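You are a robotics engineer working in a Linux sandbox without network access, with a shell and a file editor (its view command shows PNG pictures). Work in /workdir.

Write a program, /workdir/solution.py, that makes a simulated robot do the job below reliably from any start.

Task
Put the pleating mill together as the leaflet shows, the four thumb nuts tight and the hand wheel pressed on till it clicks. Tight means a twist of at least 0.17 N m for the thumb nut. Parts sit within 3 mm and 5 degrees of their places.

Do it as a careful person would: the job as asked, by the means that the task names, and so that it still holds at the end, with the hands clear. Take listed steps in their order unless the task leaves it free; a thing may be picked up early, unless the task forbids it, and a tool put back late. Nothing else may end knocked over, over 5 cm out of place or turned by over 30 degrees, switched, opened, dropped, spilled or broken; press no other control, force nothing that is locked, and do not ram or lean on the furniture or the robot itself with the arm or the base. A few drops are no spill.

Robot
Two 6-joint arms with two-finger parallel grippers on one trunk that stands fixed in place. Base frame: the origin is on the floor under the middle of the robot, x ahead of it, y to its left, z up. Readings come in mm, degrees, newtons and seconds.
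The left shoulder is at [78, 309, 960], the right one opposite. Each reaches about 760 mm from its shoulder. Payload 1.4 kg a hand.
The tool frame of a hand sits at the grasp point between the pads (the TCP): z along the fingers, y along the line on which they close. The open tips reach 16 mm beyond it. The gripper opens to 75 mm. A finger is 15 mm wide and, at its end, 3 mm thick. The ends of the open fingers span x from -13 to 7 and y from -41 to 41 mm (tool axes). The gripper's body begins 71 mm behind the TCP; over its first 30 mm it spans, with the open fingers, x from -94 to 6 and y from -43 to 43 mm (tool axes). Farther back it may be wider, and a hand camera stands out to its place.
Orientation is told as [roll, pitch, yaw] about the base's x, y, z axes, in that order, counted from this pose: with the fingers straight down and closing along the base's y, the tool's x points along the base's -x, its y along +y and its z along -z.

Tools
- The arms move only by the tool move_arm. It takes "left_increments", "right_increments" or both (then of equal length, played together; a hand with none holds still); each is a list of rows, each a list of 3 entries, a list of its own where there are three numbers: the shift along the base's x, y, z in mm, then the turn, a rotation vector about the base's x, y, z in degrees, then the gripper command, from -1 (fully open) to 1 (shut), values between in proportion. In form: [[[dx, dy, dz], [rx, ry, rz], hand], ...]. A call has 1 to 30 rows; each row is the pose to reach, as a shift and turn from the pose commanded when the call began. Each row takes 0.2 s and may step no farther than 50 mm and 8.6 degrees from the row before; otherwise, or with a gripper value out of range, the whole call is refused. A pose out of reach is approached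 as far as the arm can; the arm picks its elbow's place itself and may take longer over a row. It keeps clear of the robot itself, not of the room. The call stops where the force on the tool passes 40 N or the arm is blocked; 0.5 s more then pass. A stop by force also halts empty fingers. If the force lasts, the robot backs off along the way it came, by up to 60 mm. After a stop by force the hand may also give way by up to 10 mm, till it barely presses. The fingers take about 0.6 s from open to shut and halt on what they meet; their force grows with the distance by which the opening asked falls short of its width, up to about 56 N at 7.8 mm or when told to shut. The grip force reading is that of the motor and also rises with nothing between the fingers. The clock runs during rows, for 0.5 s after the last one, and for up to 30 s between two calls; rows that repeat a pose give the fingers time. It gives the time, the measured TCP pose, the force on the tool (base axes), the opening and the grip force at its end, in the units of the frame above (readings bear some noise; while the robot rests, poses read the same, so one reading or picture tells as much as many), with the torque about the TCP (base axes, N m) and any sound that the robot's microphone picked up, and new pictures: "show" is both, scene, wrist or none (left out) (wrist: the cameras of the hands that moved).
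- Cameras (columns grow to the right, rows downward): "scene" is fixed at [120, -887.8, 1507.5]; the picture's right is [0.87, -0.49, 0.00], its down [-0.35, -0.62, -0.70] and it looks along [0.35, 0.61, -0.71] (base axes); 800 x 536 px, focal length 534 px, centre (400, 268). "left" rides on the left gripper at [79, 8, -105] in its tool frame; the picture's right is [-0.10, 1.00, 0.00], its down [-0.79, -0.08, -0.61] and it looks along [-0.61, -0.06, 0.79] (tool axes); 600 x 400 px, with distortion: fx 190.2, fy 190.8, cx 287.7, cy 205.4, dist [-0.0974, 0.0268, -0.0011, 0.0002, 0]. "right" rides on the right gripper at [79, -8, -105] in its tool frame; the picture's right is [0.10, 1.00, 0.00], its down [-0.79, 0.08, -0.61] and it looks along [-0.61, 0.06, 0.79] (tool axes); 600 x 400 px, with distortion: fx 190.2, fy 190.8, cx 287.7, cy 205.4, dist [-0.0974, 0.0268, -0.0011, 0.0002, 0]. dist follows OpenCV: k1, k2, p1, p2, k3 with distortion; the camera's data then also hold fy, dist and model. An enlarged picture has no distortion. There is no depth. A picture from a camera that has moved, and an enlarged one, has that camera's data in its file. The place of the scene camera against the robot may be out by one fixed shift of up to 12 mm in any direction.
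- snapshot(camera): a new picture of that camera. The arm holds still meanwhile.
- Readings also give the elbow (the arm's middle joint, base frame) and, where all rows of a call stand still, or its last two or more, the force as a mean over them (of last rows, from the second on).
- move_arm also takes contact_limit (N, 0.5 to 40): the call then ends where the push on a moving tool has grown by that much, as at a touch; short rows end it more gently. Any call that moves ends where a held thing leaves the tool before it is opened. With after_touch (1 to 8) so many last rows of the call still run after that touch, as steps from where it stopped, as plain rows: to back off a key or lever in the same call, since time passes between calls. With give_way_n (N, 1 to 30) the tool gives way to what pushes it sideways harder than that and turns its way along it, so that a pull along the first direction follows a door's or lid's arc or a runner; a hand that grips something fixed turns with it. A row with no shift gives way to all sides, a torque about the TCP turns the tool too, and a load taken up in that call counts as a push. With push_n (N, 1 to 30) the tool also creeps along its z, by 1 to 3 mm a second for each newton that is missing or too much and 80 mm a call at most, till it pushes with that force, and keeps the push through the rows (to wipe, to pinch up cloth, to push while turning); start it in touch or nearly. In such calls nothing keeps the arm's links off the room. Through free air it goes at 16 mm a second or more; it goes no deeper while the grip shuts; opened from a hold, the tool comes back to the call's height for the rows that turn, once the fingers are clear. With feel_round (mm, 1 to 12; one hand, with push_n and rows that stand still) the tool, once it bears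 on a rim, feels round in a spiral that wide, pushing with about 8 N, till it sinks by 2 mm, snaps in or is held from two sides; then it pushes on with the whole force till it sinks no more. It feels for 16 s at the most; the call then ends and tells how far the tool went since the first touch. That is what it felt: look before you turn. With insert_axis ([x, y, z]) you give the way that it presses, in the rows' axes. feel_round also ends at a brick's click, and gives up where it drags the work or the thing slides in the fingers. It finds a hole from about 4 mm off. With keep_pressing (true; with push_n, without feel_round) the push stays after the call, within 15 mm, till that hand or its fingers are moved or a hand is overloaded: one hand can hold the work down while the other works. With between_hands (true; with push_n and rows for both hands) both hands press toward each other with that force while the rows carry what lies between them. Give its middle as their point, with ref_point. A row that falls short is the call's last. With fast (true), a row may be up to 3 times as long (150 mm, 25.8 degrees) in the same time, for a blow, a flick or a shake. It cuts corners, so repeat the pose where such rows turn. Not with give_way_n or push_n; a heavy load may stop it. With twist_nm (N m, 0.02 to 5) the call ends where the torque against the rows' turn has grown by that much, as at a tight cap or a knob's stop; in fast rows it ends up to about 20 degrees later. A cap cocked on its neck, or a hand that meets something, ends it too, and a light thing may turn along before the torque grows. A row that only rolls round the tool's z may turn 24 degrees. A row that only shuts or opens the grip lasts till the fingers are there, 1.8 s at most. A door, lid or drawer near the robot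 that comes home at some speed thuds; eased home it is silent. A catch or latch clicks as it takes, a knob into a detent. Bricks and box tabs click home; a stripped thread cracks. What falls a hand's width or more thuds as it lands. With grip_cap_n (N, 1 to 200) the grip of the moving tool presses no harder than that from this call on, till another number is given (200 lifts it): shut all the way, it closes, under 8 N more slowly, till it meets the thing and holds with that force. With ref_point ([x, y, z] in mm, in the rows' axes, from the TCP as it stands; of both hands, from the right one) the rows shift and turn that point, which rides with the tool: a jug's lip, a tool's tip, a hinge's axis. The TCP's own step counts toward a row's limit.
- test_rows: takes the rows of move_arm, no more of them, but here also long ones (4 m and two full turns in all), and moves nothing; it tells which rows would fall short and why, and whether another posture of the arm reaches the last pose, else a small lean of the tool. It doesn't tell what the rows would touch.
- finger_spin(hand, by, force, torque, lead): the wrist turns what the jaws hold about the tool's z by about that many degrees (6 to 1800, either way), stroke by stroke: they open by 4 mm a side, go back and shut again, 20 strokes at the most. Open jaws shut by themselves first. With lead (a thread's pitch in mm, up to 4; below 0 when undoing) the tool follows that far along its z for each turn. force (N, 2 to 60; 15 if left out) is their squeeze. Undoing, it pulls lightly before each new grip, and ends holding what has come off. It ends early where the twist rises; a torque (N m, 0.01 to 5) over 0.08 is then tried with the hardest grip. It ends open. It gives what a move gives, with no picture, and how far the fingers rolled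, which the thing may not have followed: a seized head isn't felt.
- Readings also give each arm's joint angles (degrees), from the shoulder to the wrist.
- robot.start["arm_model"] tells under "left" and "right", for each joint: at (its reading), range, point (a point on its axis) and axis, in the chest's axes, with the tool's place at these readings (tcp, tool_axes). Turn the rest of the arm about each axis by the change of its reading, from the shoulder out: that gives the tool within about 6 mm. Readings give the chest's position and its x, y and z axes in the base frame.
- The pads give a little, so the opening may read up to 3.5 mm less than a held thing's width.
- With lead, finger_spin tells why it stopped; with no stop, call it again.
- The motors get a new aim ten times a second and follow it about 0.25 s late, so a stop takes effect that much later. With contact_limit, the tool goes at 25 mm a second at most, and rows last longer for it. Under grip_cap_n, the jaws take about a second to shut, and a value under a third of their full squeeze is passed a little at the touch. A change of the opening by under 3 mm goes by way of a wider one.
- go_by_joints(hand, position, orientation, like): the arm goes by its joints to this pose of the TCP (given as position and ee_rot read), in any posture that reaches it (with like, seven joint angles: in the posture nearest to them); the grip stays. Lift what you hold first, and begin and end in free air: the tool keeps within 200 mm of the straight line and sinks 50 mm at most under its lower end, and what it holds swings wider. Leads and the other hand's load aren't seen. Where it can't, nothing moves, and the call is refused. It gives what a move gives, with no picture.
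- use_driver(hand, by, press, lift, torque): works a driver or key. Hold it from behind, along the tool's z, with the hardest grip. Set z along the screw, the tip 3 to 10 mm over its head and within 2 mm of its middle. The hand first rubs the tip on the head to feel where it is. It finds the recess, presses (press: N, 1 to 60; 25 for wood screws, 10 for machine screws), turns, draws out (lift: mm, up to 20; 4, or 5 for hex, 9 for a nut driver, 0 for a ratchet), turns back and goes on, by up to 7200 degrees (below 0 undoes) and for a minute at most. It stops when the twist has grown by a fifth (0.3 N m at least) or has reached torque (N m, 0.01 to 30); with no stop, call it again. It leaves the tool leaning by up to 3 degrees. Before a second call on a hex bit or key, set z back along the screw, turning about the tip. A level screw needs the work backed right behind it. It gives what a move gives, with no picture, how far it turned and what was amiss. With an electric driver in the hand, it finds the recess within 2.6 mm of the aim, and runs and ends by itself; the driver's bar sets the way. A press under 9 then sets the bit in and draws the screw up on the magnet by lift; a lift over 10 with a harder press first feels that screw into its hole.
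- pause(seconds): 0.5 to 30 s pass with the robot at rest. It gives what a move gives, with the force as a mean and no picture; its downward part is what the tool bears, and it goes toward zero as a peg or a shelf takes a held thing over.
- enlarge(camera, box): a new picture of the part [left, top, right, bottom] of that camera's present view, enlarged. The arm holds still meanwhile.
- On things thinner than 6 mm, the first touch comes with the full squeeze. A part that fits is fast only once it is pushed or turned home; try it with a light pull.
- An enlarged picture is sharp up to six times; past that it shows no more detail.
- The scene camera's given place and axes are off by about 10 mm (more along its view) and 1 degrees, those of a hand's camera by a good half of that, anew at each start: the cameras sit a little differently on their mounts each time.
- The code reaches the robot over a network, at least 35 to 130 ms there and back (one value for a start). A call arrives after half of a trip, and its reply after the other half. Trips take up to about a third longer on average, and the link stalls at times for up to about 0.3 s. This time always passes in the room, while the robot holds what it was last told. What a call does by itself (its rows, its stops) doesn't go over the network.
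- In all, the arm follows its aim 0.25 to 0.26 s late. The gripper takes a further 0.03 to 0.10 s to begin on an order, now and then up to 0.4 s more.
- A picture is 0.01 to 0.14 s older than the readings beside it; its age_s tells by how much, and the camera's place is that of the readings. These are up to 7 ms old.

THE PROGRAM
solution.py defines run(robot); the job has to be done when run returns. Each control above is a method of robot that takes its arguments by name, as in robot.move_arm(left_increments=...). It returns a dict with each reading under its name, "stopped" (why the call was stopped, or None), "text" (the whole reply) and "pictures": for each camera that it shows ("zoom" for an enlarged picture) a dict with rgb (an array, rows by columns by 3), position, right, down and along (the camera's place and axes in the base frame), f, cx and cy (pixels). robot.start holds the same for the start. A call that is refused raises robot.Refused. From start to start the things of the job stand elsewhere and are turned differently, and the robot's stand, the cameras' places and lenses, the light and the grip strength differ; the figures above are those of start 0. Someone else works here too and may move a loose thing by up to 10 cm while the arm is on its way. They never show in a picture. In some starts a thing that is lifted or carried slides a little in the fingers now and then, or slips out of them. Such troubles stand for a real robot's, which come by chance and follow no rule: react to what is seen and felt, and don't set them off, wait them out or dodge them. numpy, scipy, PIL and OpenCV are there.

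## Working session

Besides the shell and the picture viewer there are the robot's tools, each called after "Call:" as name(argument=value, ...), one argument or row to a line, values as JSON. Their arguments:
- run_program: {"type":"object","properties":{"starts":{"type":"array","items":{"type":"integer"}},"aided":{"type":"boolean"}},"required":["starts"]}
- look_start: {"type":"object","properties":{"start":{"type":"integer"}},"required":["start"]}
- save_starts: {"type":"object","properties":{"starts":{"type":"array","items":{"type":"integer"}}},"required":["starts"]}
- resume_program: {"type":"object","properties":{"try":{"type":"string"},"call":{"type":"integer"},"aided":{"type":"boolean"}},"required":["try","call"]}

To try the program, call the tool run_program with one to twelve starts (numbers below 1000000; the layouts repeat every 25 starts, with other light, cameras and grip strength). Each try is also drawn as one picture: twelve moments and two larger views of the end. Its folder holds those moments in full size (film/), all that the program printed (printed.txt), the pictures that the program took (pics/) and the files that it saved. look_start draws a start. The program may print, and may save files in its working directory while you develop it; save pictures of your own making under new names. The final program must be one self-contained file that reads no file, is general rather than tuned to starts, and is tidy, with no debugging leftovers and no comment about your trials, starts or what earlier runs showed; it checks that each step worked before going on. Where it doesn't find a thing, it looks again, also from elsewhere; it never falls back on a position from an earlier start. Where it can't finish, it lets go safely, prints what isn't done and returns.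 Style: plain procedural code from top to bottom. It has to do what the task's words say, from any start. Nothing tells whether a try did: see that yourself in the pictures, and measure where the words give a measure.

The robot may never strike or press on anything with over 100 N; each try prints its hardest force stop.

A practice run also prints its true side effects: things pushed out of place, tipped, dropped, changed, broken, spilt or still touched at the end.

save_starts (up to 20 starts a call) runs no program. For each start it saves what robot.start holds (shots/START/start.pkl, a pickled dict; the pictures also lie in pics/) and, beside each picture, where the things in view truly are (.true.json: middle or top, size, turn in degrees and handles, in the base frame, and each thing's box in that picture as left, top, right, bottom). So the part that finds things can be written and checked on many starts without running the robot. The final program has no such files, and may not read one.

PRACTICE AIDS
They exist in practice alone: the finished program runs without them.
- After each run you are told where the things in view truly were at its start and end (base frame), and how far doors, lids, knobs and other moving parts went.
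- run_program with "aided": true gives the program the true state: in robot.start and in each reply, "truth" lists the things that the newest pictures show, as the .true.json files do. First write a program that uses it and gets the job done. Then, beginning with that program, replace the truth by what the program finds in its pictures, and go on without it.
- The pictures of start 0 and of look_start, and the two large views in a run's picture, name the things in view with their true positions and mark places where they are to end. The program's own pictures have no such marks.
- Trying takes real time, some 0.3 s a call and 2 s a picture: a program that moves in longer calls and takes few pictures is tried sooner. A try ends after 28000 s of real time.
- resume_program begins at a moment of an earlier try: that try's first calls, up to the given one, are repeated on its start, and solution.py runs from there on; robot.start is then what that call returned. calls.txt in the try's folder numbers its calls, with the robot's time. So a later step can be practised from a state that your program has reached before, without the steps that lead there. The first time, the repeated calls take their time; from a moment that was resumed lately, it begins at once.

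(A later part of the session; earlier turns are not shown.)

```bash
cd /workdir; cat src/a_math.py src/b_arms.py src/c_shapes.py
```

```text
import numpy as np
import cv2
from scipy.optimize import least_squares
from scipy.spatial import ConvexHull
from scipy.spatial.transform import Rotation


# ---------------------------------------------------------------- poses (4 x 4, mm and degrees)

def turn(vector):
    return cv2.Rodrigues(np.radians(np.asarray(vector, float)))[0]


def turn_of(R):
    return np.degrees(Rotation.from_matrix(R[:3, :3]).as_rotvec())


def rx(angle):
    return turn([angle, 0, 0])


def ry(angle):
    return turn([0, angle, 0])


def rz(angle):
    return turn([0, 0, angle])


def pose(p=(0, 0, 0), R=None):
    T = np.eye(4)
    T[:3, 3] = p
    if R is not None:
        T[:3, :3] = R
    return T


def inv(T):
    return pose(-T[:3, :3].T @ T[:3, 3], T[:3, :3].T)


def apply(T, points):
    return np.asarray(points, float) @ T[:3, :3].T + T[:3, 3]


def shifted(T, d):
    return pose(T[:3, 3] + d, T[:3, :3])


def nudged(T, x):
    """T shifted by x[:3] and turned by x[3:], both in its own axes."""
    return T @ pose(x[:3], turn(x[3:]))


def offset(A, B):
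    """The nudge that takes A to B."""
    D = inv(A) @ B
    return np.r_[D[:3, 3], turn_of(D)]


def norm(v):
    return np.linalg.norm(v, axis=-1)


def unit(v):
    return v / np.maximum(norm(v), 1e-9)[..., None]


def wrap(angle, period=360):
    return (angle + period / 2) % period - period / 2


def yaw_of(T):
    return np.degrees(np.arctan2(T[1, 0] - T[0, 1], T[0, 0] + T[1, 1]))


def lean_of(T):
    return np.degrees(np.arccos(np.clip(T[2, 2], -1, 1)))


def box_corners(low, high):
    return np.array([[x, y, z] for x in (low[0], high[0]) for y in (low[1], high[1]) for z in (low[2], high[2])], float)


# ---------------------------------------------------------------- the arms
# The readings come from the motors. The true pose differs from them by joint offsets, a sag under gravity
# and a shift, which are found from pictures; all poses below are true ones unless they are called read.
# An arm's errors are 6 offsets, 4 sags, 6 for its camera's mount and the tool's 3 in the home posture.

HANDS = ('right', 'left')
SIDE = {'left': 1, 'right': -1}
LIMITS = np.array([[-148, 173], [-88, 118], [2, 175], [-88, 88], [2, 178], [-118, 118]], float)
DOWN = np.diag([-1.0, 1.0, -1.0])
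WRIST_TO_TCP = np.array([44, 0, 166.3])
UPPER_ARM, FOREARM, FOREARM_BEND = 264.0, np.hypot(245, 60), np.degrees(np.arctan2(60, 245))
FRICTION_LAG = np.array([0.11, 0.27, 0.12, 0.17, 0.1, 0.1])
STIFFNESS = np.array([80, 80, 80, 10, 10, 10.0])
NO_LOAD = (np.zeros(3), np.zeros(3))
FULL_OPENING = 75.0
HOME = np.array([0, 8, 95, 77, 90, 0.0])

job = {}
arms = {}


def tool_turn(yaw, tilt, lean=0.0):
    """Fingers down, then tilted forward about the line on which they close, leaned along it, and yawed."""
    return rz(yaw) @ rx(lean) @ ry(-tilt) @ DOWN


def arm_axis(hand):
    return np.array([60.0, 300.0 * SIDE[hand], 960.0])


def bearing(hand, p):
    d = np.asarray(p)[:2] - arm_axis(hand)[:2]
    return np.degrees(np.arctan2(d[1], d[0]))


def chain(hand, q):
    """The tool's pose at these joint angles, and the moments of the arm's weight about joints 2 to 5."""
    s, first = SIDE[hand], rz(-SIDE[hand] * q[0])
    shoulder = arm_axis(hand) + 20 * first[:, 0]
    elbow = shoulder + first @ ry(q[1]) @ [0, 0, UPPER_ARM]
    knuckle = elbow + first @ ry(q[1] + q[2] - 90) @ [245, 0, 60]
    link = first @ ry(q[1] + q[2] + q[3] - 180)
    wrist = knuckle - 74 * link[:, 2]
    R = link @ rx(s * (q[4] - 90)) @ rz(s * q[5]) @ DOWN
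    points, masses = np.array([shoulder, elbow, knuckle, wrist, wrist + 60 * R[:, 2]]), np.array([0, 1.15, 0.7, 0.5, 0.8])
    levers = [masses[k + 1:] @ (points[k + 1:] - points[k]) for k in range(4)]
    axes = [first[:, 1]] * 3 + [s * link[:, 0]]
    moments = [(lever[0] * axis[1] - lever[1] * axis[0]) / 100 for lever, axis in zip(levers, axes)]
    return pose(wrist + R @ WRIST_TO_TCP, R), np.array([0] + moments + [0])


def joints_for(hand, T):
    """The joint angles for one pose or a stack of them, and by how much the arm could stretch farther."""
    s, R = SIDE[hand], T[..., :3, :3]
    wrist = T[..., :3, 3] - R @ WRIST_TO_TCP - arm_axis(hand)
    yaw = np.arctan2(wrist[..., 1], wrist[..., 0])
    c, n, M = np.cos(yaw)[..., None], np.sin(yaw)[..., None], R @ DOWN
    ahead, aside, up = c * M[..., 0, :] + n * M[..., 1, :], c * M[..., 1, :] - n * M[..., 0, :], M[..., 2, :]
    pitch = np.arctan2(ahead[..., 2], up[..., 2])
    out, high = norm(wrist[..., :2]) - 20 + 74 * np.sin(pitch), wrist[..., 2] + 74 * np.cos(pitch)
    stretch = np.hypot(out, high)
    fold = np.arccos(np.clip((stretch ** 2 - UPPER_ARM ** 2 - FOREARM ** 2) / (2 * UPPER_ARM * FOREARM), -1, 1))
    rise = np.arctan2(out, high) - np.arctan2(FOREARM * np.sin(fold), UPPER_ARM + FOREARM * np.cos(fold))
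    angles = [-s * yaw, rise, fold, pitch - rise - fold, -s * np.arcsin(np.clip(aside[..., 2], -1, 1)),
              s * np.arctan2(aside[..., 0], aside[..., 1])]
    q = np.degrees(np.stack(angles, -1)) + [0, 0, FOREARM_BEND, 180 - FOREARM_BEND, 90, 0]
    return q, UPPER_ARM + FOREARM - stretch


def bent(hand, q, errors):
    return q + errors[:6] + np.r_[0, errors[6:10], 0] * chain(hand, q)[1]


def shift_of(hand, errors):
    return errors[16:] + chain(hand, HOME)[0][:3, 3] - chain(hand, bent(hand, HOME, errors))[0][:3, 3]


def true_pose(hand, q):
    """Where the tool is when the motors read q."""
    return shifted(chain(hand, bent(hand, q, arms[hand]['errors']))[0], arms[hand]['shift'])


def motor_joints(hand, T):
    errors = arms[hand]['errors']
    q = joints_for(hand, shifted(T, -arms[hand]['shift']))[0]
    guess = 2 * q - bent(hand, q, errors)
    return guess + q - bent(hand, guess, errors)


def room_to_move(hand, T):
    """At least 0 where the arm reaches the pose or poses T with something to spare, in mm and degrees."""
    room = np.inf
    for shift, offsets in ((np.zeros(3), 0), (arms[hand]['shift'], arms[hand]['errors'][:6])):
        q, slack = joints_for(hand, T - pose(shift) + np.eye(4))
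        spare = np.minimum(q - offsets - LIMITS[:, 0], LIMITS[:, 1] - q + offsets).min(-1)
        room = np.minimum(room, np.minimum(2 * (spare - 4), slack - 4))
    return room


def read_pose(hand, reply):
    turned = Rotation.from_euler('xyz', reply[hand + '_ee_rot'], degrees=True).as_matrix()
    return pose(reply[hand + '_position'], turned @ DOWN)


def picture_pose(picture):
    u, _, v = np.linalg.svd(np.c_[picture['right'], picture['down'], picture['along']])
    return pose(picture['position'], u @ v)


def note(reply):
    """Keeps the newest readings."""
    job['reply'], job['heard'] = reply, job.get('heard', '') + str(reply.get('heard') or '')
    for hand in HANDS:
        arms[hand]['read'] = joints_for(hand, read_pose(hand, reply))[0]
    return reply.get('stopped') or ('out of reach' if 'out of reach' in reply.get('text', '') else None)


def tool_pose(hand):
    return true_pose(hand, arms[hand]['read'])


def opening_of(hand):
    return job['reply'][hand + '_grip_width']


def start_arms(robot):
    for hand in HANDS:
        lens = robot.start['pictures'][hand]
        arms[hand] = {'errors': np.zeros(19), 'shift': np.zeros(3), 'lag': np.zeros(6), 'told': None, 'opening': FULL_OPENING,
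                      'load': NO_LOAD, 'held': None, 'lens': lens, 'mount': inv(read_pose(hand, robot.start)) @ picture_pose(lens)}
    job['robot'] = robot
    note(robot.start)


def between(A, B, share):
    """A pose on the way from A to B; the wrist goes straight, which keeps it within reach."""
    R = turn(turn_of(B[:3, :3] @ A[:3, :3].T) * share) @ A[:3, :3]
    a, b = apply(A, -WRIST_TO_TCP), apply(B, -WRIST_TO_TCP)
    return pose(a + (b - a) * share + R @ WRIST_TO_TCP, R)


def distance(A, B):
    return norm(A[:3, 3] - B[:3, 3]), norm(turn_of(A[:3, :3] @ B[:3, :3].T))


def eased(count, ramp):
    """Shares of a way, row by row, that start and end softly so that the arm does not swing."""
    return np.cumsum(np.convolve(np.ones(count), np.ones(ramp))) / (count * ramp)


def straight(A, B, step=42.0, swing=7.0):
    """Rows from A to B."""
    length, angle = distance(A, B)
    count, pace = int(max(length / step, angle / swing)) + 1, max(length, 4 * angle)
    ramp = 5 if pace / count > 15 and pace > 50 else 3 if pace / count > 6 else 1
    return [between(A, B, share) for share in eased(count, ramp)]


def grip_value(opening):
    return float(np.clip(1 - 2 * opening / FULL_OPENING, -1, 1))


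def aim_for(hand, q):
    """What the arm has to be told so that it comes to the joint angles q despite friction and its load.

    The load is a force in the base's axes and the point in the tool's frame on which it acts."""
    force, point = arms[hand]['load']
    if force.any():
        here, *there = [apply(chain(hand, q + change)[0], point) for change in np.eye(7, 6, -1) * np.degrees(0.001)]
        q = q - np.degrees((there - here) @ force / STIFFNESS)
    return chain(hand, q + FRICTION_LAG * arms[hand]['lag'])[0]


def follow(hand, path, opening=None, trust=1.0, load=None, **options):
    """Takes the tool through the poses, one in each row; gives the reason if it was stopped.

    The next move counts from where the arm has come to rest (trust 1), from what it was told (trust 0, if
    something may hold it up) or from in between."""
    arm = arms[hand]
    joints = arm['read'] if arm['told'] is None else arm['told']
    aims, openings = [aim_for(hand, joints)], [None]
    arm.update(told=None, load=load or arm['load'])
    for T, width in zip(path, np.broadcast_to(arm['opening'] if opening is None else opening, len(path))):
        q = motor_joints(hand, T)
        arm['lag'], joints = np.clip(arm['lag'] + (q - joints) / 0.04, -1, 1), q
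        last, aim = aims[-1], aim_for(hand, q)
        count = int(np.max(np.divide(distance(last, aim), [48, 8.3])) / (3 if options.get('fast') else 1)) + 1
        aims += [between(last, aim, (k + 1) / count) for k in range(count)]
        openings += [width] * count
    for first in range(0, len(aims) - 1, 30):
        start, rows = aims[first], []
        for T, arm['opening'] in zip(aims[first + 1:first + 31], openings[first + 1:]):
            rows.append([(T[:3, 3] - start[:3, 3]).tolist(), turn_of(T[:3, :3] @ start[:3, :3].T).tolist(), grip_value(arm['opening'])])
        stopped = note(job['robot'].move_arm(**{hand + '_increments': rows}, show='none', **options))
        if stopped:
            say('STOPPED', stopped)  # dev
            return stopped
    arm['told'] = joints + trust * (arm['read'] - joints) if trust < 1 else None
    return None


def aimed_pose(hand):
    return tool_pose(hand) if arms[hand]['told'] is None else true_pose(hand, arms[hand]['told'])


def move(hand, poses, step=42.0, swing=7.0, **options):
    """Goes straight from pose to pose."""
    poses = [aimed_pose(hand)] + list(poses)
    return follow(hand, [T for A, B in zip(poses[:-1], poses[1:]) for T in straight(A, B, step, swing)], **options)


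def set_opening(hand, opening, **options):
    arms[hand]['opening'] = opening
    rows = [[[0, 0, 0], [0, 0, 0], grip_value(opening)]]
    return note(job['robot'].move_arm(**{hand + '_increments': rows}, show='none', **options))


def wait(seconds):
    note(job['robot'].pause(seconds=seconds))
# ---------------------------------------------------------------- shapes
# A shape has edge samples (point, tangent, radius: a radius other than 0 stands for the outline of a
# cylinder round that point) and convex solids, which hide edges and which the hand must keep clear of.

def new_shape():
    return {'edges': np.zeros((0, 7)), 'solids': [], 'hulls': [], 'corners': np.zeros((0, 3))}


def add_line(shape, a, b, radius=0.0, gap=3.0):
    a, b = np.array(a, float), np.array(b, float)
    n = max(1, int(round(norm(b - a) / gap)))
    points = a + (b - a) * ((np.arange(n) + 0.5) / n)[:, None]
    for r in {radius, -radius}:
        rows = np.c_[points, np.tile(unit(b - a), (n, 1)), np.full(n, r)]
        shape['edges'] = np.vstack([shape['edges'], rows])


def ring(centre, radius, n, axis=2):
    a = (np.arange(n) + 0.5) * 2 * np.pi / n
    return np.array(centre, float) + radius * np.roll(np.c_[np.cos(a), np.sin(a), 0 * a], axis - 2, 1)


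def add_circle(shape, centre, radius, axis=2, gap=2.2):
    n = max(8, int(round(2 * np.pi * radius / gap)))
    points = ring(centre, radius, n, axis)
    tangents = np.cross(np.eye(3)[axis], points - centre) / radius
    shape['edges'] = np.vstack([shape['edges'], np.c_[points, tangents, np.zeros(n)]])


def add_solid(shape, points):
    hull = ConvexHull(points)
    shape['solids'].append(np.unique(np.round(hull.equations, 5), axis=0))
    shape['hulls'].append(np.asarray(points, float)[hull.vertices])
    shape['corners'] = np.vstack(shape['hulls'])


def add_loop(shape, points, radius=0.0, gap=3.0):
    for a, b in zip(points, np.roll(points, -1, 0)):
        add_line(shape, a, b, radius, gap)


def rectangle(x0, x1, y0, y1, z):
    return np.array([[x0, y0, z], [x1, y0, z], [x1, y1, z], [x0, y1, z]], float)


def add_box(shape, low, high, gap=3.0):
    bottom, top = (rectangle(low[0], high[0], low[1], high[1], z) for z in (low[2], high[2]))
    add_loop(shape, bottom, gap=gap)
    add_loop(shape, top, gap=gap)
    for a, b in zip(bottom, top):
        add_line(shape, a, b, gap=gap)
    add_solid(shape, box_corners(low, high))


def add_rod(shape, start, length, radius, axis=2, ends=(0, 1), gap=3.0):
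    start = np.array(start, float)
    tips = [start, start + length * np.eye(3)[axis]]
    add_line(shape, tips[0], tips[1], radius, gap)
    for k in ends:
        add_circle(shape, tips[k], radius, axis)
    add_solid(shape, np.vstack([ring(p, radius, 8 if radius < 6 else 14, axis) for p in tips]))


def joined(parts):
    """One shape made of several, given as (shape, pose)."""
    whole = new_shape()
    for shape, T in parts:
        edges, R = shape['edges'], T[:3, :3]
        whole['edges'] = np.vstack([whole['edges'], np.c_[apply(T, edges[:, :3]), edges[:, 3:6] @ R.T, edges[:, 6]]])
        whole['solids'] += [planes @ inv(T) for planes in shape['solids']]
        whole['hulls'] += [apply(T, corners) for corners in shape['hulls']]
    return dict(whole, corners=np.vstack(whole['hulls']))
```

```bash
cd /workdir; cat src/d_vision.py src/e_parts.py
```

```text
# ---------------------------------------------------------------- fitting shapes to pictures
# A view is a picture without distortion: rgb, tone (what edges are sought in), T (camera pose), f, cx, cy.

def make_view(rgb, T, f, cx, cy):
    tone = cv2.GaussianBlur(np.sqrt(rgb.astype(np.float32) + 12) * 16, (0, 0), 0.7)
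    return {'rgb': rgb, 'tone': tone, 'T': T, 'f': f, 'cx': cx, 'cy': cy}


def project(view, points):
    c = apply(inv(view['T']), points)
    return c[..., :2] / np.maximum(c[..., 2:], 1) * view['f'] + [view['cx'] - 0.5, view['cy'] - 0.5]


def in_picture(view, pixels, margin=3):
    height, width = view['rgb'].shape[:2]
    return np.all((pixels > margin) & (pixels < [width - 1 - margin, height - 1 - margin]), -1)


def sample(image, pixels):
    pixels = np.ascontiguousarray(pixels, np.float32)
    return cv2.remap(image, pixels, None, cv2.INTER_LINEAR, borderMode=cv2.BORDER_REPLICATE)


def hidden(eye, points, things, grow=-0.35):
    """Which points a solid of things, a list of (shape, pose), hides from the eye."""
    result = np.zeros(len(points), bool)
    for shape, T in things:
        if not shape['solids']:
            continue
        back = inv(T)
        start, path = apply(back, eye), (points - eye) @ T[:3, :3]
        middle = shape['corners'].mean(0)
        along = np.clip(path @ (middle - start) / norm(path) ** 2, 0, 1)
        near = np.flatnonzero(norm(start + path * along[:, None] - middle) < norm(shape['corners'] - middle).max() + 3)
        for planes in shape['solids'] if len(near) else ():
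            depth = planes[:, :3] @ start + planes[:, 3] - grow
            rate = path[near] @ planes[:, :3].T
            cross = -depth / np.where(np.abs(rate) < 1e-9, 1e-9, rate)
            enter = np.where(rate < -1e-9, cross, 0).max(1)
            leave = np.where(rate >= -1e-9, cross, 1).min(1)
            result[near] |= np.maximum(enter, 0) < np.minimum(leave, 1)
    return result


def outline(view, edges, T):
    """The edge samples in space as this view sees them, their pixels and the picture's normals there."""
    points, tangents, radius = apply(T, edges[:, :3]), edges[:, 3:6] @ T[:3, :3].T, edges[:, 6:7]
    to_eye = view['T'][:3, 3] - points
    to_eye -= tangents * np.sum(to_eye * tangents, 1, keepdims=True)
    share = np.clip(np.abs(radius) / np.maximum(norm(to_eye), 1e-6)[:, None], 0, 1)
    to_eye = unit(to_eye)
    points = points + radius * np.sqrt(1 - share ** 2) * np.cross(tangents, to_eye) + np.abs(radius) * share * to_eye
    pixels = project(view, points)
    along = unit(project(view, points + 0.2 * tangents) - pixels)
    return points, pixels, np.c_[-along[:, 1], along[:, 0]]


def seen_edges(view, shape, T, others=()):
    points, pixels, _ = outline(view, shape['edges'], T)
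    eye = view['T'][:3, 3]
    keep = np.flatnonzero(in_picture(view, pixels) & ((points - eye) @ view['T'][:3, 2] > 15))
    keep = keep[~hidden(eye, points[keep], [(shape, T)] + list(others))]
    if 'hand' in view:
        keep = keep[~hidden(eye, points[keep], view['hand'], 0.6)]
    return keep


def edge_profiles(view, pixels, normals, reach):
    """Edge strength across each sample, in steps of half a pixel."""
    steps = np.arange(-reach - 1, reach + 1.01, 0.5)
    grid = pixels[:, None] + steps[None, :, None] * normals[:, None]
    side = np.c_[normals[:, 1], -normals[:, 0]][:, None] * 1.2
    tone = (sample(view['tone'], grid - side) + sample(view['tone'], grid) + sample(view['tone'], grid + side)) / 3
    return steps[1:-1], norm(tone[:, 2:] - tone[:, :-2])


def find_edges(view, pixels, normals, reach):
    """How far along its normal the likeliest edge lies from each sample, and how sure that is."""
    steps, g = edge_profiles(view, pixels, normals, np.ceil(reach))
    inner = g[:, 1:-1]
    peaks = (inner >= g[:, :-2]) & (inner > g[:, 2:])
    merit = peaks * inner / (inner + 25) * np.exp(-(steps[1:-1] / (0.8 * reach)) ** 2)
    k, rows = merit.argmax(1) + 1, np.arange(len(g))
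    before, top, after = g[rows, k - 1], g[rows, k], g[rows, k + 1]
    fine = np.clip(0.5 * (before - after) / np.minimum(before - 2 * top + after, -1e-6), -0.5, 0.5)
    return steps[k] + 0.5 * fine, (merit.max(1) > 0) * top ** 2 / (top ** 2 + 64)


def pixel_rates(view, points, normals, T):
    """Pixels along the normal for each mm and degree by which the pose T is nudged."""
    c = apply(inv(view['T']), points)
    by_point = np.c_[normals, -np.sum(normals * c[:, :2], 1) / c[:, 2]] * (view['f'] / c[:, 2:])
    by_point = by_point @ view['T'][:3, :3].T @ T[:3, :3]
    return np.c_[by_point, np.radians(np.cross(apply(inv(T), points), by_point))]


def fit_shape(views, shape, T, spread, others=(), reaches=(8, 6, 4, 3, 2, 2, 2), prior=None):
    """The pose that lays the shape's edges on the pictures' edges; it is expected within spread of prior.

    Gives the pose, the share of the visible samples that lie on an edge, and their number."""
    prior = T if prior is None else prior
    shapes = shape if isinstance(shape, list) else [shape] * len(views)
    stiffness = np.diag(1 / np.square(spread)) if np.ndim(spread) == 1 else spread
    share, count = 0.0, 0
    for k, reach in enumerate(reaches):
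        if k % 3 == 0:
            edges = [one['edges'][seen_edges(view, one, T, others)] for view, one in zip(views, shapes)]
        rates, gaps, sure = [], [], []
        for view, part in zip(views, edges):
            if len(part):
                points, pixels, normals = outline(view, part, T)
                gap, weight = find_edges(view, pixels, normals, reach)
                rates.append(pixel_rates(view, points, normals, T))
                gaps.append(gap)
                sure.append(weight)
        if not rates:
            return T, 0.0, 0
        rates, gaps, sure = np.vstack(rates), np.concatenate(gaps), np.concatenate(sure)
        step, pull = np.zeros(6), offset(T, prior)
        for scale in (0.6, 0.4, 0.3, 0.25):
            weight = 0.6 * sure / (1 + ((gaps - rates @ step) / (scale * reach)) ** 2) ** 2
            step = np.linalg.solve(rates.T @ (rates * weight[:, None]) + stiffness, rates.T @ (weight * gaps) + stiffness @ pull)
        T = nudged(T, step)
        share, count = np.mean(sure * np.exp(-(gaps - rates @ step) ** 2 / 1.5)), len(gaps)
    return T, share, count


def edge_support(view, shape, T, others):
    """The share of the shape's outline that lies on edges. Samples that crowd together count as one,
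    and the outline has to be there in both of its main directions."""
    _, pixels, normals = outline(view, shape['edges'][seen_edges(view, shape, T, others)], T)
    if len(pixels) < 8:
        return 0.0
    gaps, sure = find_edges(view, pixels, normals, 2)
    crowd = np.exp(-(norm(pixels[:, None] - pixels) / (3 * view['f'] / norm(T[:3, 3] - view['T'][:3, 3]))) ** 2).sum(1)
    weights = (normals @ ring([0, 0, 0], 1, 16)[:8, :2].T) ** 2 / crowd[:, None]
    shares = (sure * np.exp(-gaps ** 2 / 1.5)) @ weights / weights.sum(0)
    return np.sqrt(shares.min() * shares.mean())


def edge_strength(view):
    """For each pixel, how surely an edge of each of 8 directions passes there."""
    if 'strength' not in view:
        gx, gy = (cv2.Sobel(view['tone'], cv2.CV_32F, *d, scale=0.125) for d in ((1, 0), (0, 1)))
        a, b, c = (gx * gx).sum(2), (gx * gy).sum(2), (gy * gy).sum(2)
        size, angle = a + c, 0.5 * np.arctan2(2 * b, a - c)
        around = cv2.blur(size / (size + 50), (15, 15))
        layers = [size / (size + 50) * np.cos(angle - k * np.pi / 8) ** 8 - 0.3 * around for k in range(8)]
        view['strength'] = {0: np.array(layers, np.float32)}
    return view['strength']


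def match_poses(view, shape, T, moves, others=(), slack=1, limit=140):
    """How well the shape's edges match if T is shifted by each of moves (base axes)."""
    strength = edge_strength(view)
    if slack not in strength:
        disc = cv2.getStructuringElement(cv2.MORPH_ELLIPSE, (2 * slack + 1,) * 2)
        strength[slack] = np.array([cv2.blur(cv2.dilate(layer, disc), (slack + 1 | 1,) * 2) for layer in strength[0]])
    edges = shape['edges'][seen_edges(view, shape, T, others)]
    if len(edges) < 8:
        return np.zeros(len(moves))
    edges = edges[np.linspace(0, len(edges) - 1, min(limit, len(edges))).astype(int)]
    points, _, normals = outline(view, edges, T)
    layer = np.round(np.arctan2(normals[:, 1], normals[:, 0]) * 8 / np.pi).astype(int) % 8
    pixels = project(view, points[None] + moves[:, None])
    inside = in_picture(view, pixels, 0)
    u, v = np.where(inside[..., None], np.round(pixels), 0).astype(int).transpose(2, 0, 1)
    return (strength[slack][layer, v, u] * inside).mean(1)


def grid(*ranges):
    return np.stack(np.meshgrid(*ranges, indexing='ij'), -1).reshape(-1, len(ranges))


def span(half, step):
    n = int(np.ceil(half / step))
    return np.arange(-n, n + 1) * float(step)


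# ---------------------------------------------------------------- the parts and the hand
# The mill's frame lies on the base plate amid the four posts: x toward the tray, y to the left, z up.
# A part's frame lies in the middle of its underside (a roller's or the wheel's on its axis), turned as in the mill.

TABLE = 720.0
BASE_TOP = TABLE + 11.0
POST_TOP = 102.0
POSTS = [(26, 43), (26, -43), (-26, 43), (-26, -43)]


def base_shape():
    shape = new_shape()
    for z in (-2, -9):
        add_loop(shape, rectangle(-82, 82, -62, 62, z), 2.0, gap=6)
    add_solid(shape, np.vstack([box_corners([a - 84, b - 64, c - 11], [84 - a, 64 - b, -c]) for a, b, c in 1.4 - 1.4 * np.eye(3)]))
    for x, y in POSTS:
        add_circle(shape, [73 * np.sign(x), 53 * np.sign(y), 0.5], 3.95)
        add_rod(shape, [x, y, 0], POST_TOP - 1.3, 4.0, ends=(), gap=4)
        add_circle(shape, [x, y, POST_TOP], 2.9)
        pin = [-44 + 14 * np.sign(x), 23 * np.sign(y)]
        add_rod(shape, pin + [0], 44.5, 2.5, ends=(), gap=4)
        add_circle(shape, pin + [45.7], 1.7)
    return shape


def block_shape(low, high, gap=3.0):
    shape = new_shape()
    add_box(shape, low, high, gap)
    return shape


def drilled_shape(size, holes, radius):
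    shape = block_shape([-size[0] / 2, -size[1] / 2, 0], [size[0] / 2, size[1] / 2, size[2]])
    for x, y in holes:
        for z in (0, size[2]):
            add_circle(shape, [x, y, z], radius)
    return shape


def cheek_shape():
    shape = new_shape()
    half = [(5.4, 18.7), (5.4, 45.5), (7.4, 45.5), (7.4, 55.5), (9.4, 58), (35, 58), (35, 0)]
    profile = np.array(half + [(-x, z) for x, z in half[::-1]])
    for y in (-9, 9):
        add_loop(shape, np.c_[profile[:, 0], np.full(len(profile), y), profile[:, 1]])
    for x, z in profile:
        add_line(shape, [x, -9, z], [x, 9, z])
    add_solid(shape, box_corners([-35, -9, 0], [35, 9, 18.7]))
    for side in (-1, 1):
        add_solid(shape, box_corners([5.4 * side, -9, 0], [35 * side, 9, 45.5]))
        add_solid(shape, [[side * x, y, z] for x, z in half[3:] + [(7.4, 0)] for y in (-9, 9)])
        for z in (0, 58):
            add_circle(shape, [26 * side, 0, z], 4.5)
    return shape


def roller_shape(journals):
    shape = new_shape()
    add_rod(shape, [0, -31.6, 0], 63.2, 12.8, axis=1, ends=())
    for y in (-33, 33):
        add_circle(shape, [0, y, 0], 10.5, axis=1)
    for start, end, radius in journals:
        add_rod(shape, [0, start, 0], end - start, radius, axis=1, ends=(1,), gap=2)
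    return shape


def rounded(a, b, radius, z):
    corners = [(a - radius, b - radius), (radius - a, b - radius), (radius - a, radius - b), (a - radius, radius - b)]
    return np.array([[x + radius * np.cos(t), y + radius * np.sin(t), z]
                     for k, (x, y) in enumerate(corners) for t in (k + np.linspace(0, 1, 4)) * np.pi / 2])


def tray_shape():
    shape = new_shape()
    top, bottom = rounded(25, 27.5, 4.5, 21.3), rounded(24.7, 27.2, 4.5, 0.7)
    for loop in (top, bottom, rounded(22.3, 24.8, 2.5, 21.3)):
        add_loop(shape, loop)
    add_solid(shape, np.vstack([bottom - [0, 0, 0.7], bottom + [0, 0, 1.8]]))
    for wall in (4 * np.arange(4)[:, None] + np.arange(1, 7)) % 16:
        add_solid(shape, np.vstack([top[wall], bottom[wall]]))
    for x, y in grid([-20.4, 20.4], [-22.9, 22.9]):
        add_line(shape, [x, y, 3], [x, y, 19], 4.5)
    return shape


def plate_shape():
    shape = drilled_shape((74, 108, 4.2), POSTS, 4.75)
    add_rod(shape, [0, 0, 4.2], 19.8, 7.6, gap=2)
    return shape


def spring_shape():
    shape = new_shape()
    add_rod(shape, [0, 0, 0], 20, 7.6, gap=1.5)
    for z in (0, 20):
        add_circle(shape, [0, 0, z], 4.35, gap=1.5)
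    return shape


def nut_shape():
    shape = new_shape()
    add_rod(shape, [0, 0, 5], 11, 11.7, gap=1.5)
    add_rod(shape, [0, 0, 0], 5, 7.7, ends=(0,), gap=1.5)
    for z in (0, 16):
        add_circle(shape, [0, 0, z], 4.0, gap=1.5)
    return shape


def wheel_shape():
    shape = new_shape()
    add_rod(shape, [0, -9, 0], 18, 20.5, axis=1, gap=2)
    add_circle(shape, [0, 9, 0], 4.5, axis=1)
    return shape


def rack_shape():
    shape = new_shape()
    add_box(shape, [-86, -55.5, 0], [78, 55.5, 6], gap=4)
    for y in (-46.5, 37):
        add_box(shape, [-18, y, 6], [78, y + 9.5, 24], gap=4)
    for x in (-80, -44):
        add_solid(shape, box_corners([x, -8.5, 6], [x + 4.5, 8.5, 12]))
    return shape


FINGER_BACK = np.array([[-6.33, 0.04, 15], [-10.32, 0.11, 11], [-17.49, 0.09, 3], [-23.57, 0.42, -4], [-39.79, 1.54, -22],
                        [-47.77, 2.07, -31]])
FINGER_RIDGE = np.array([[5.39, 2.77, 15], [5.28, 4.28, 7], [5.31, 5.54, 0], [5.02, 6.9, -7], [5.88, 8.03, -14],
                         [5.52, 11.84, -22], [5.65, 20.55, -43]])
FINGER_TIP = np.array([[4.63, 0.67, 16], [5.09, 1.66, 16]])
FINGER_CUTS = [(16, -5.5, 0, 2.4, 2.4), (-20, -37.5, 1.4, 7.5, 10.7), (-32, -48.5, 2.1, 9.5, 16), (-45, -65, 3, 11, 21.6),
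               (-56, -101, 5, 14, 24.5), (-72, -103, 5, 15, 25)]


def finger_outline(opening):
    """The edges of both fingers that the hand's camera sees well, in the tool's frame."""
    shape = new_shape()
    for side in (-1, 1):
        for line in (FINGER_BACK, FINGER_RIDGE, FINGER_TIP):
            points = (line + [0, opening / 2, 0]) * [1, side, 1]
            for a, b in zip(points[:-1], points[1:]):
                add_line(shape, a, b, gap=min(1.7, norm(b - a) / 3))
    return shape


def finger_shape(side):
    """One finger with its pad at y = 0; each cut gives z, the back edge's x, its inner and outer y, and the ridge's y."""
    shape = new_shape()
    cuts = [np.array([[6, 0, z], [x, inner, z], [x, outer, z], [6, ridge, z]]) * [1, side, 1] for z, x, inner, outer, ridge in FINGER_CUTS]
    add_loop(shape, cuts[0], gap=4)
    for lower, upper in zip(cuts[:-1], cuts[1:]):
        add_solid(shape, np.vstack([lower, upper]))
        for a, b in zip(lower, upper):
            add_line(shape, a, b, gap=4)
    add_loop(shape, cuts[-1], gap=6)
    return shape


def palm_shape(hand):
    """The gripper's body, the wrist and the camera on its stalk."""
    shape, y = new_shape(), 8 * SIDE[hand]
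    add_box(shape, [-94, -43, -92], [6, 43, -71], gap=7)
    add_rod(shape, [-44, 0, -200], 108, 32, gap=8)
    add_box(shape, [-15, y - 7, -134], [75, y + 7, -120], gap=7)
    add_box(shape, [72, y - 13, -138], [104, y + 13, -106], gap=7)
    return shape


SHAPES = {
    'base': base_shape(),
    'rack': rack_shape(),
    'cheek': cheek_shape(),
    'steel roller': roller_shape([(33, 53, 5.0), (-33, -57, 5.0), (-57, -68, 3.9)]),
    'brass roller': roller_shape([(33, 53, 6.5), (-33, -53, 6.5)]),
    'feed block': drilled_shape((55.6, 58, 36), grid([-14, 14], [-23, 23]), 3.0),
    'side guide': drilled_shape((46, 12, 16), [(-14, 0), (14, 0)], 3.0),
    'tray': tray_shape(),
    'pressure bar': drilled_shape((70, 18, 12), [(-26, 0), (26, 0)], 4.75),
    'spring': spring_shape(),
    'top plate': plate_shape(),
    'thumb nut': nut_shape(),
    'hand wheel': wheel_shape(),
}
FINGERS = {side: finger_shape(side) for side in (-1, 1)}
GRIPPER_BODY = block_shape([-94, -43, -92], [6, 43, -67])
PALMS = {hand: palm_shape(hand) for hand in HANDS}


def finger_things(T, opening):
    return [(FINGERS[side], T @ pose([0, side * opening / 2, 0])) for side in (-1, 1)]
```

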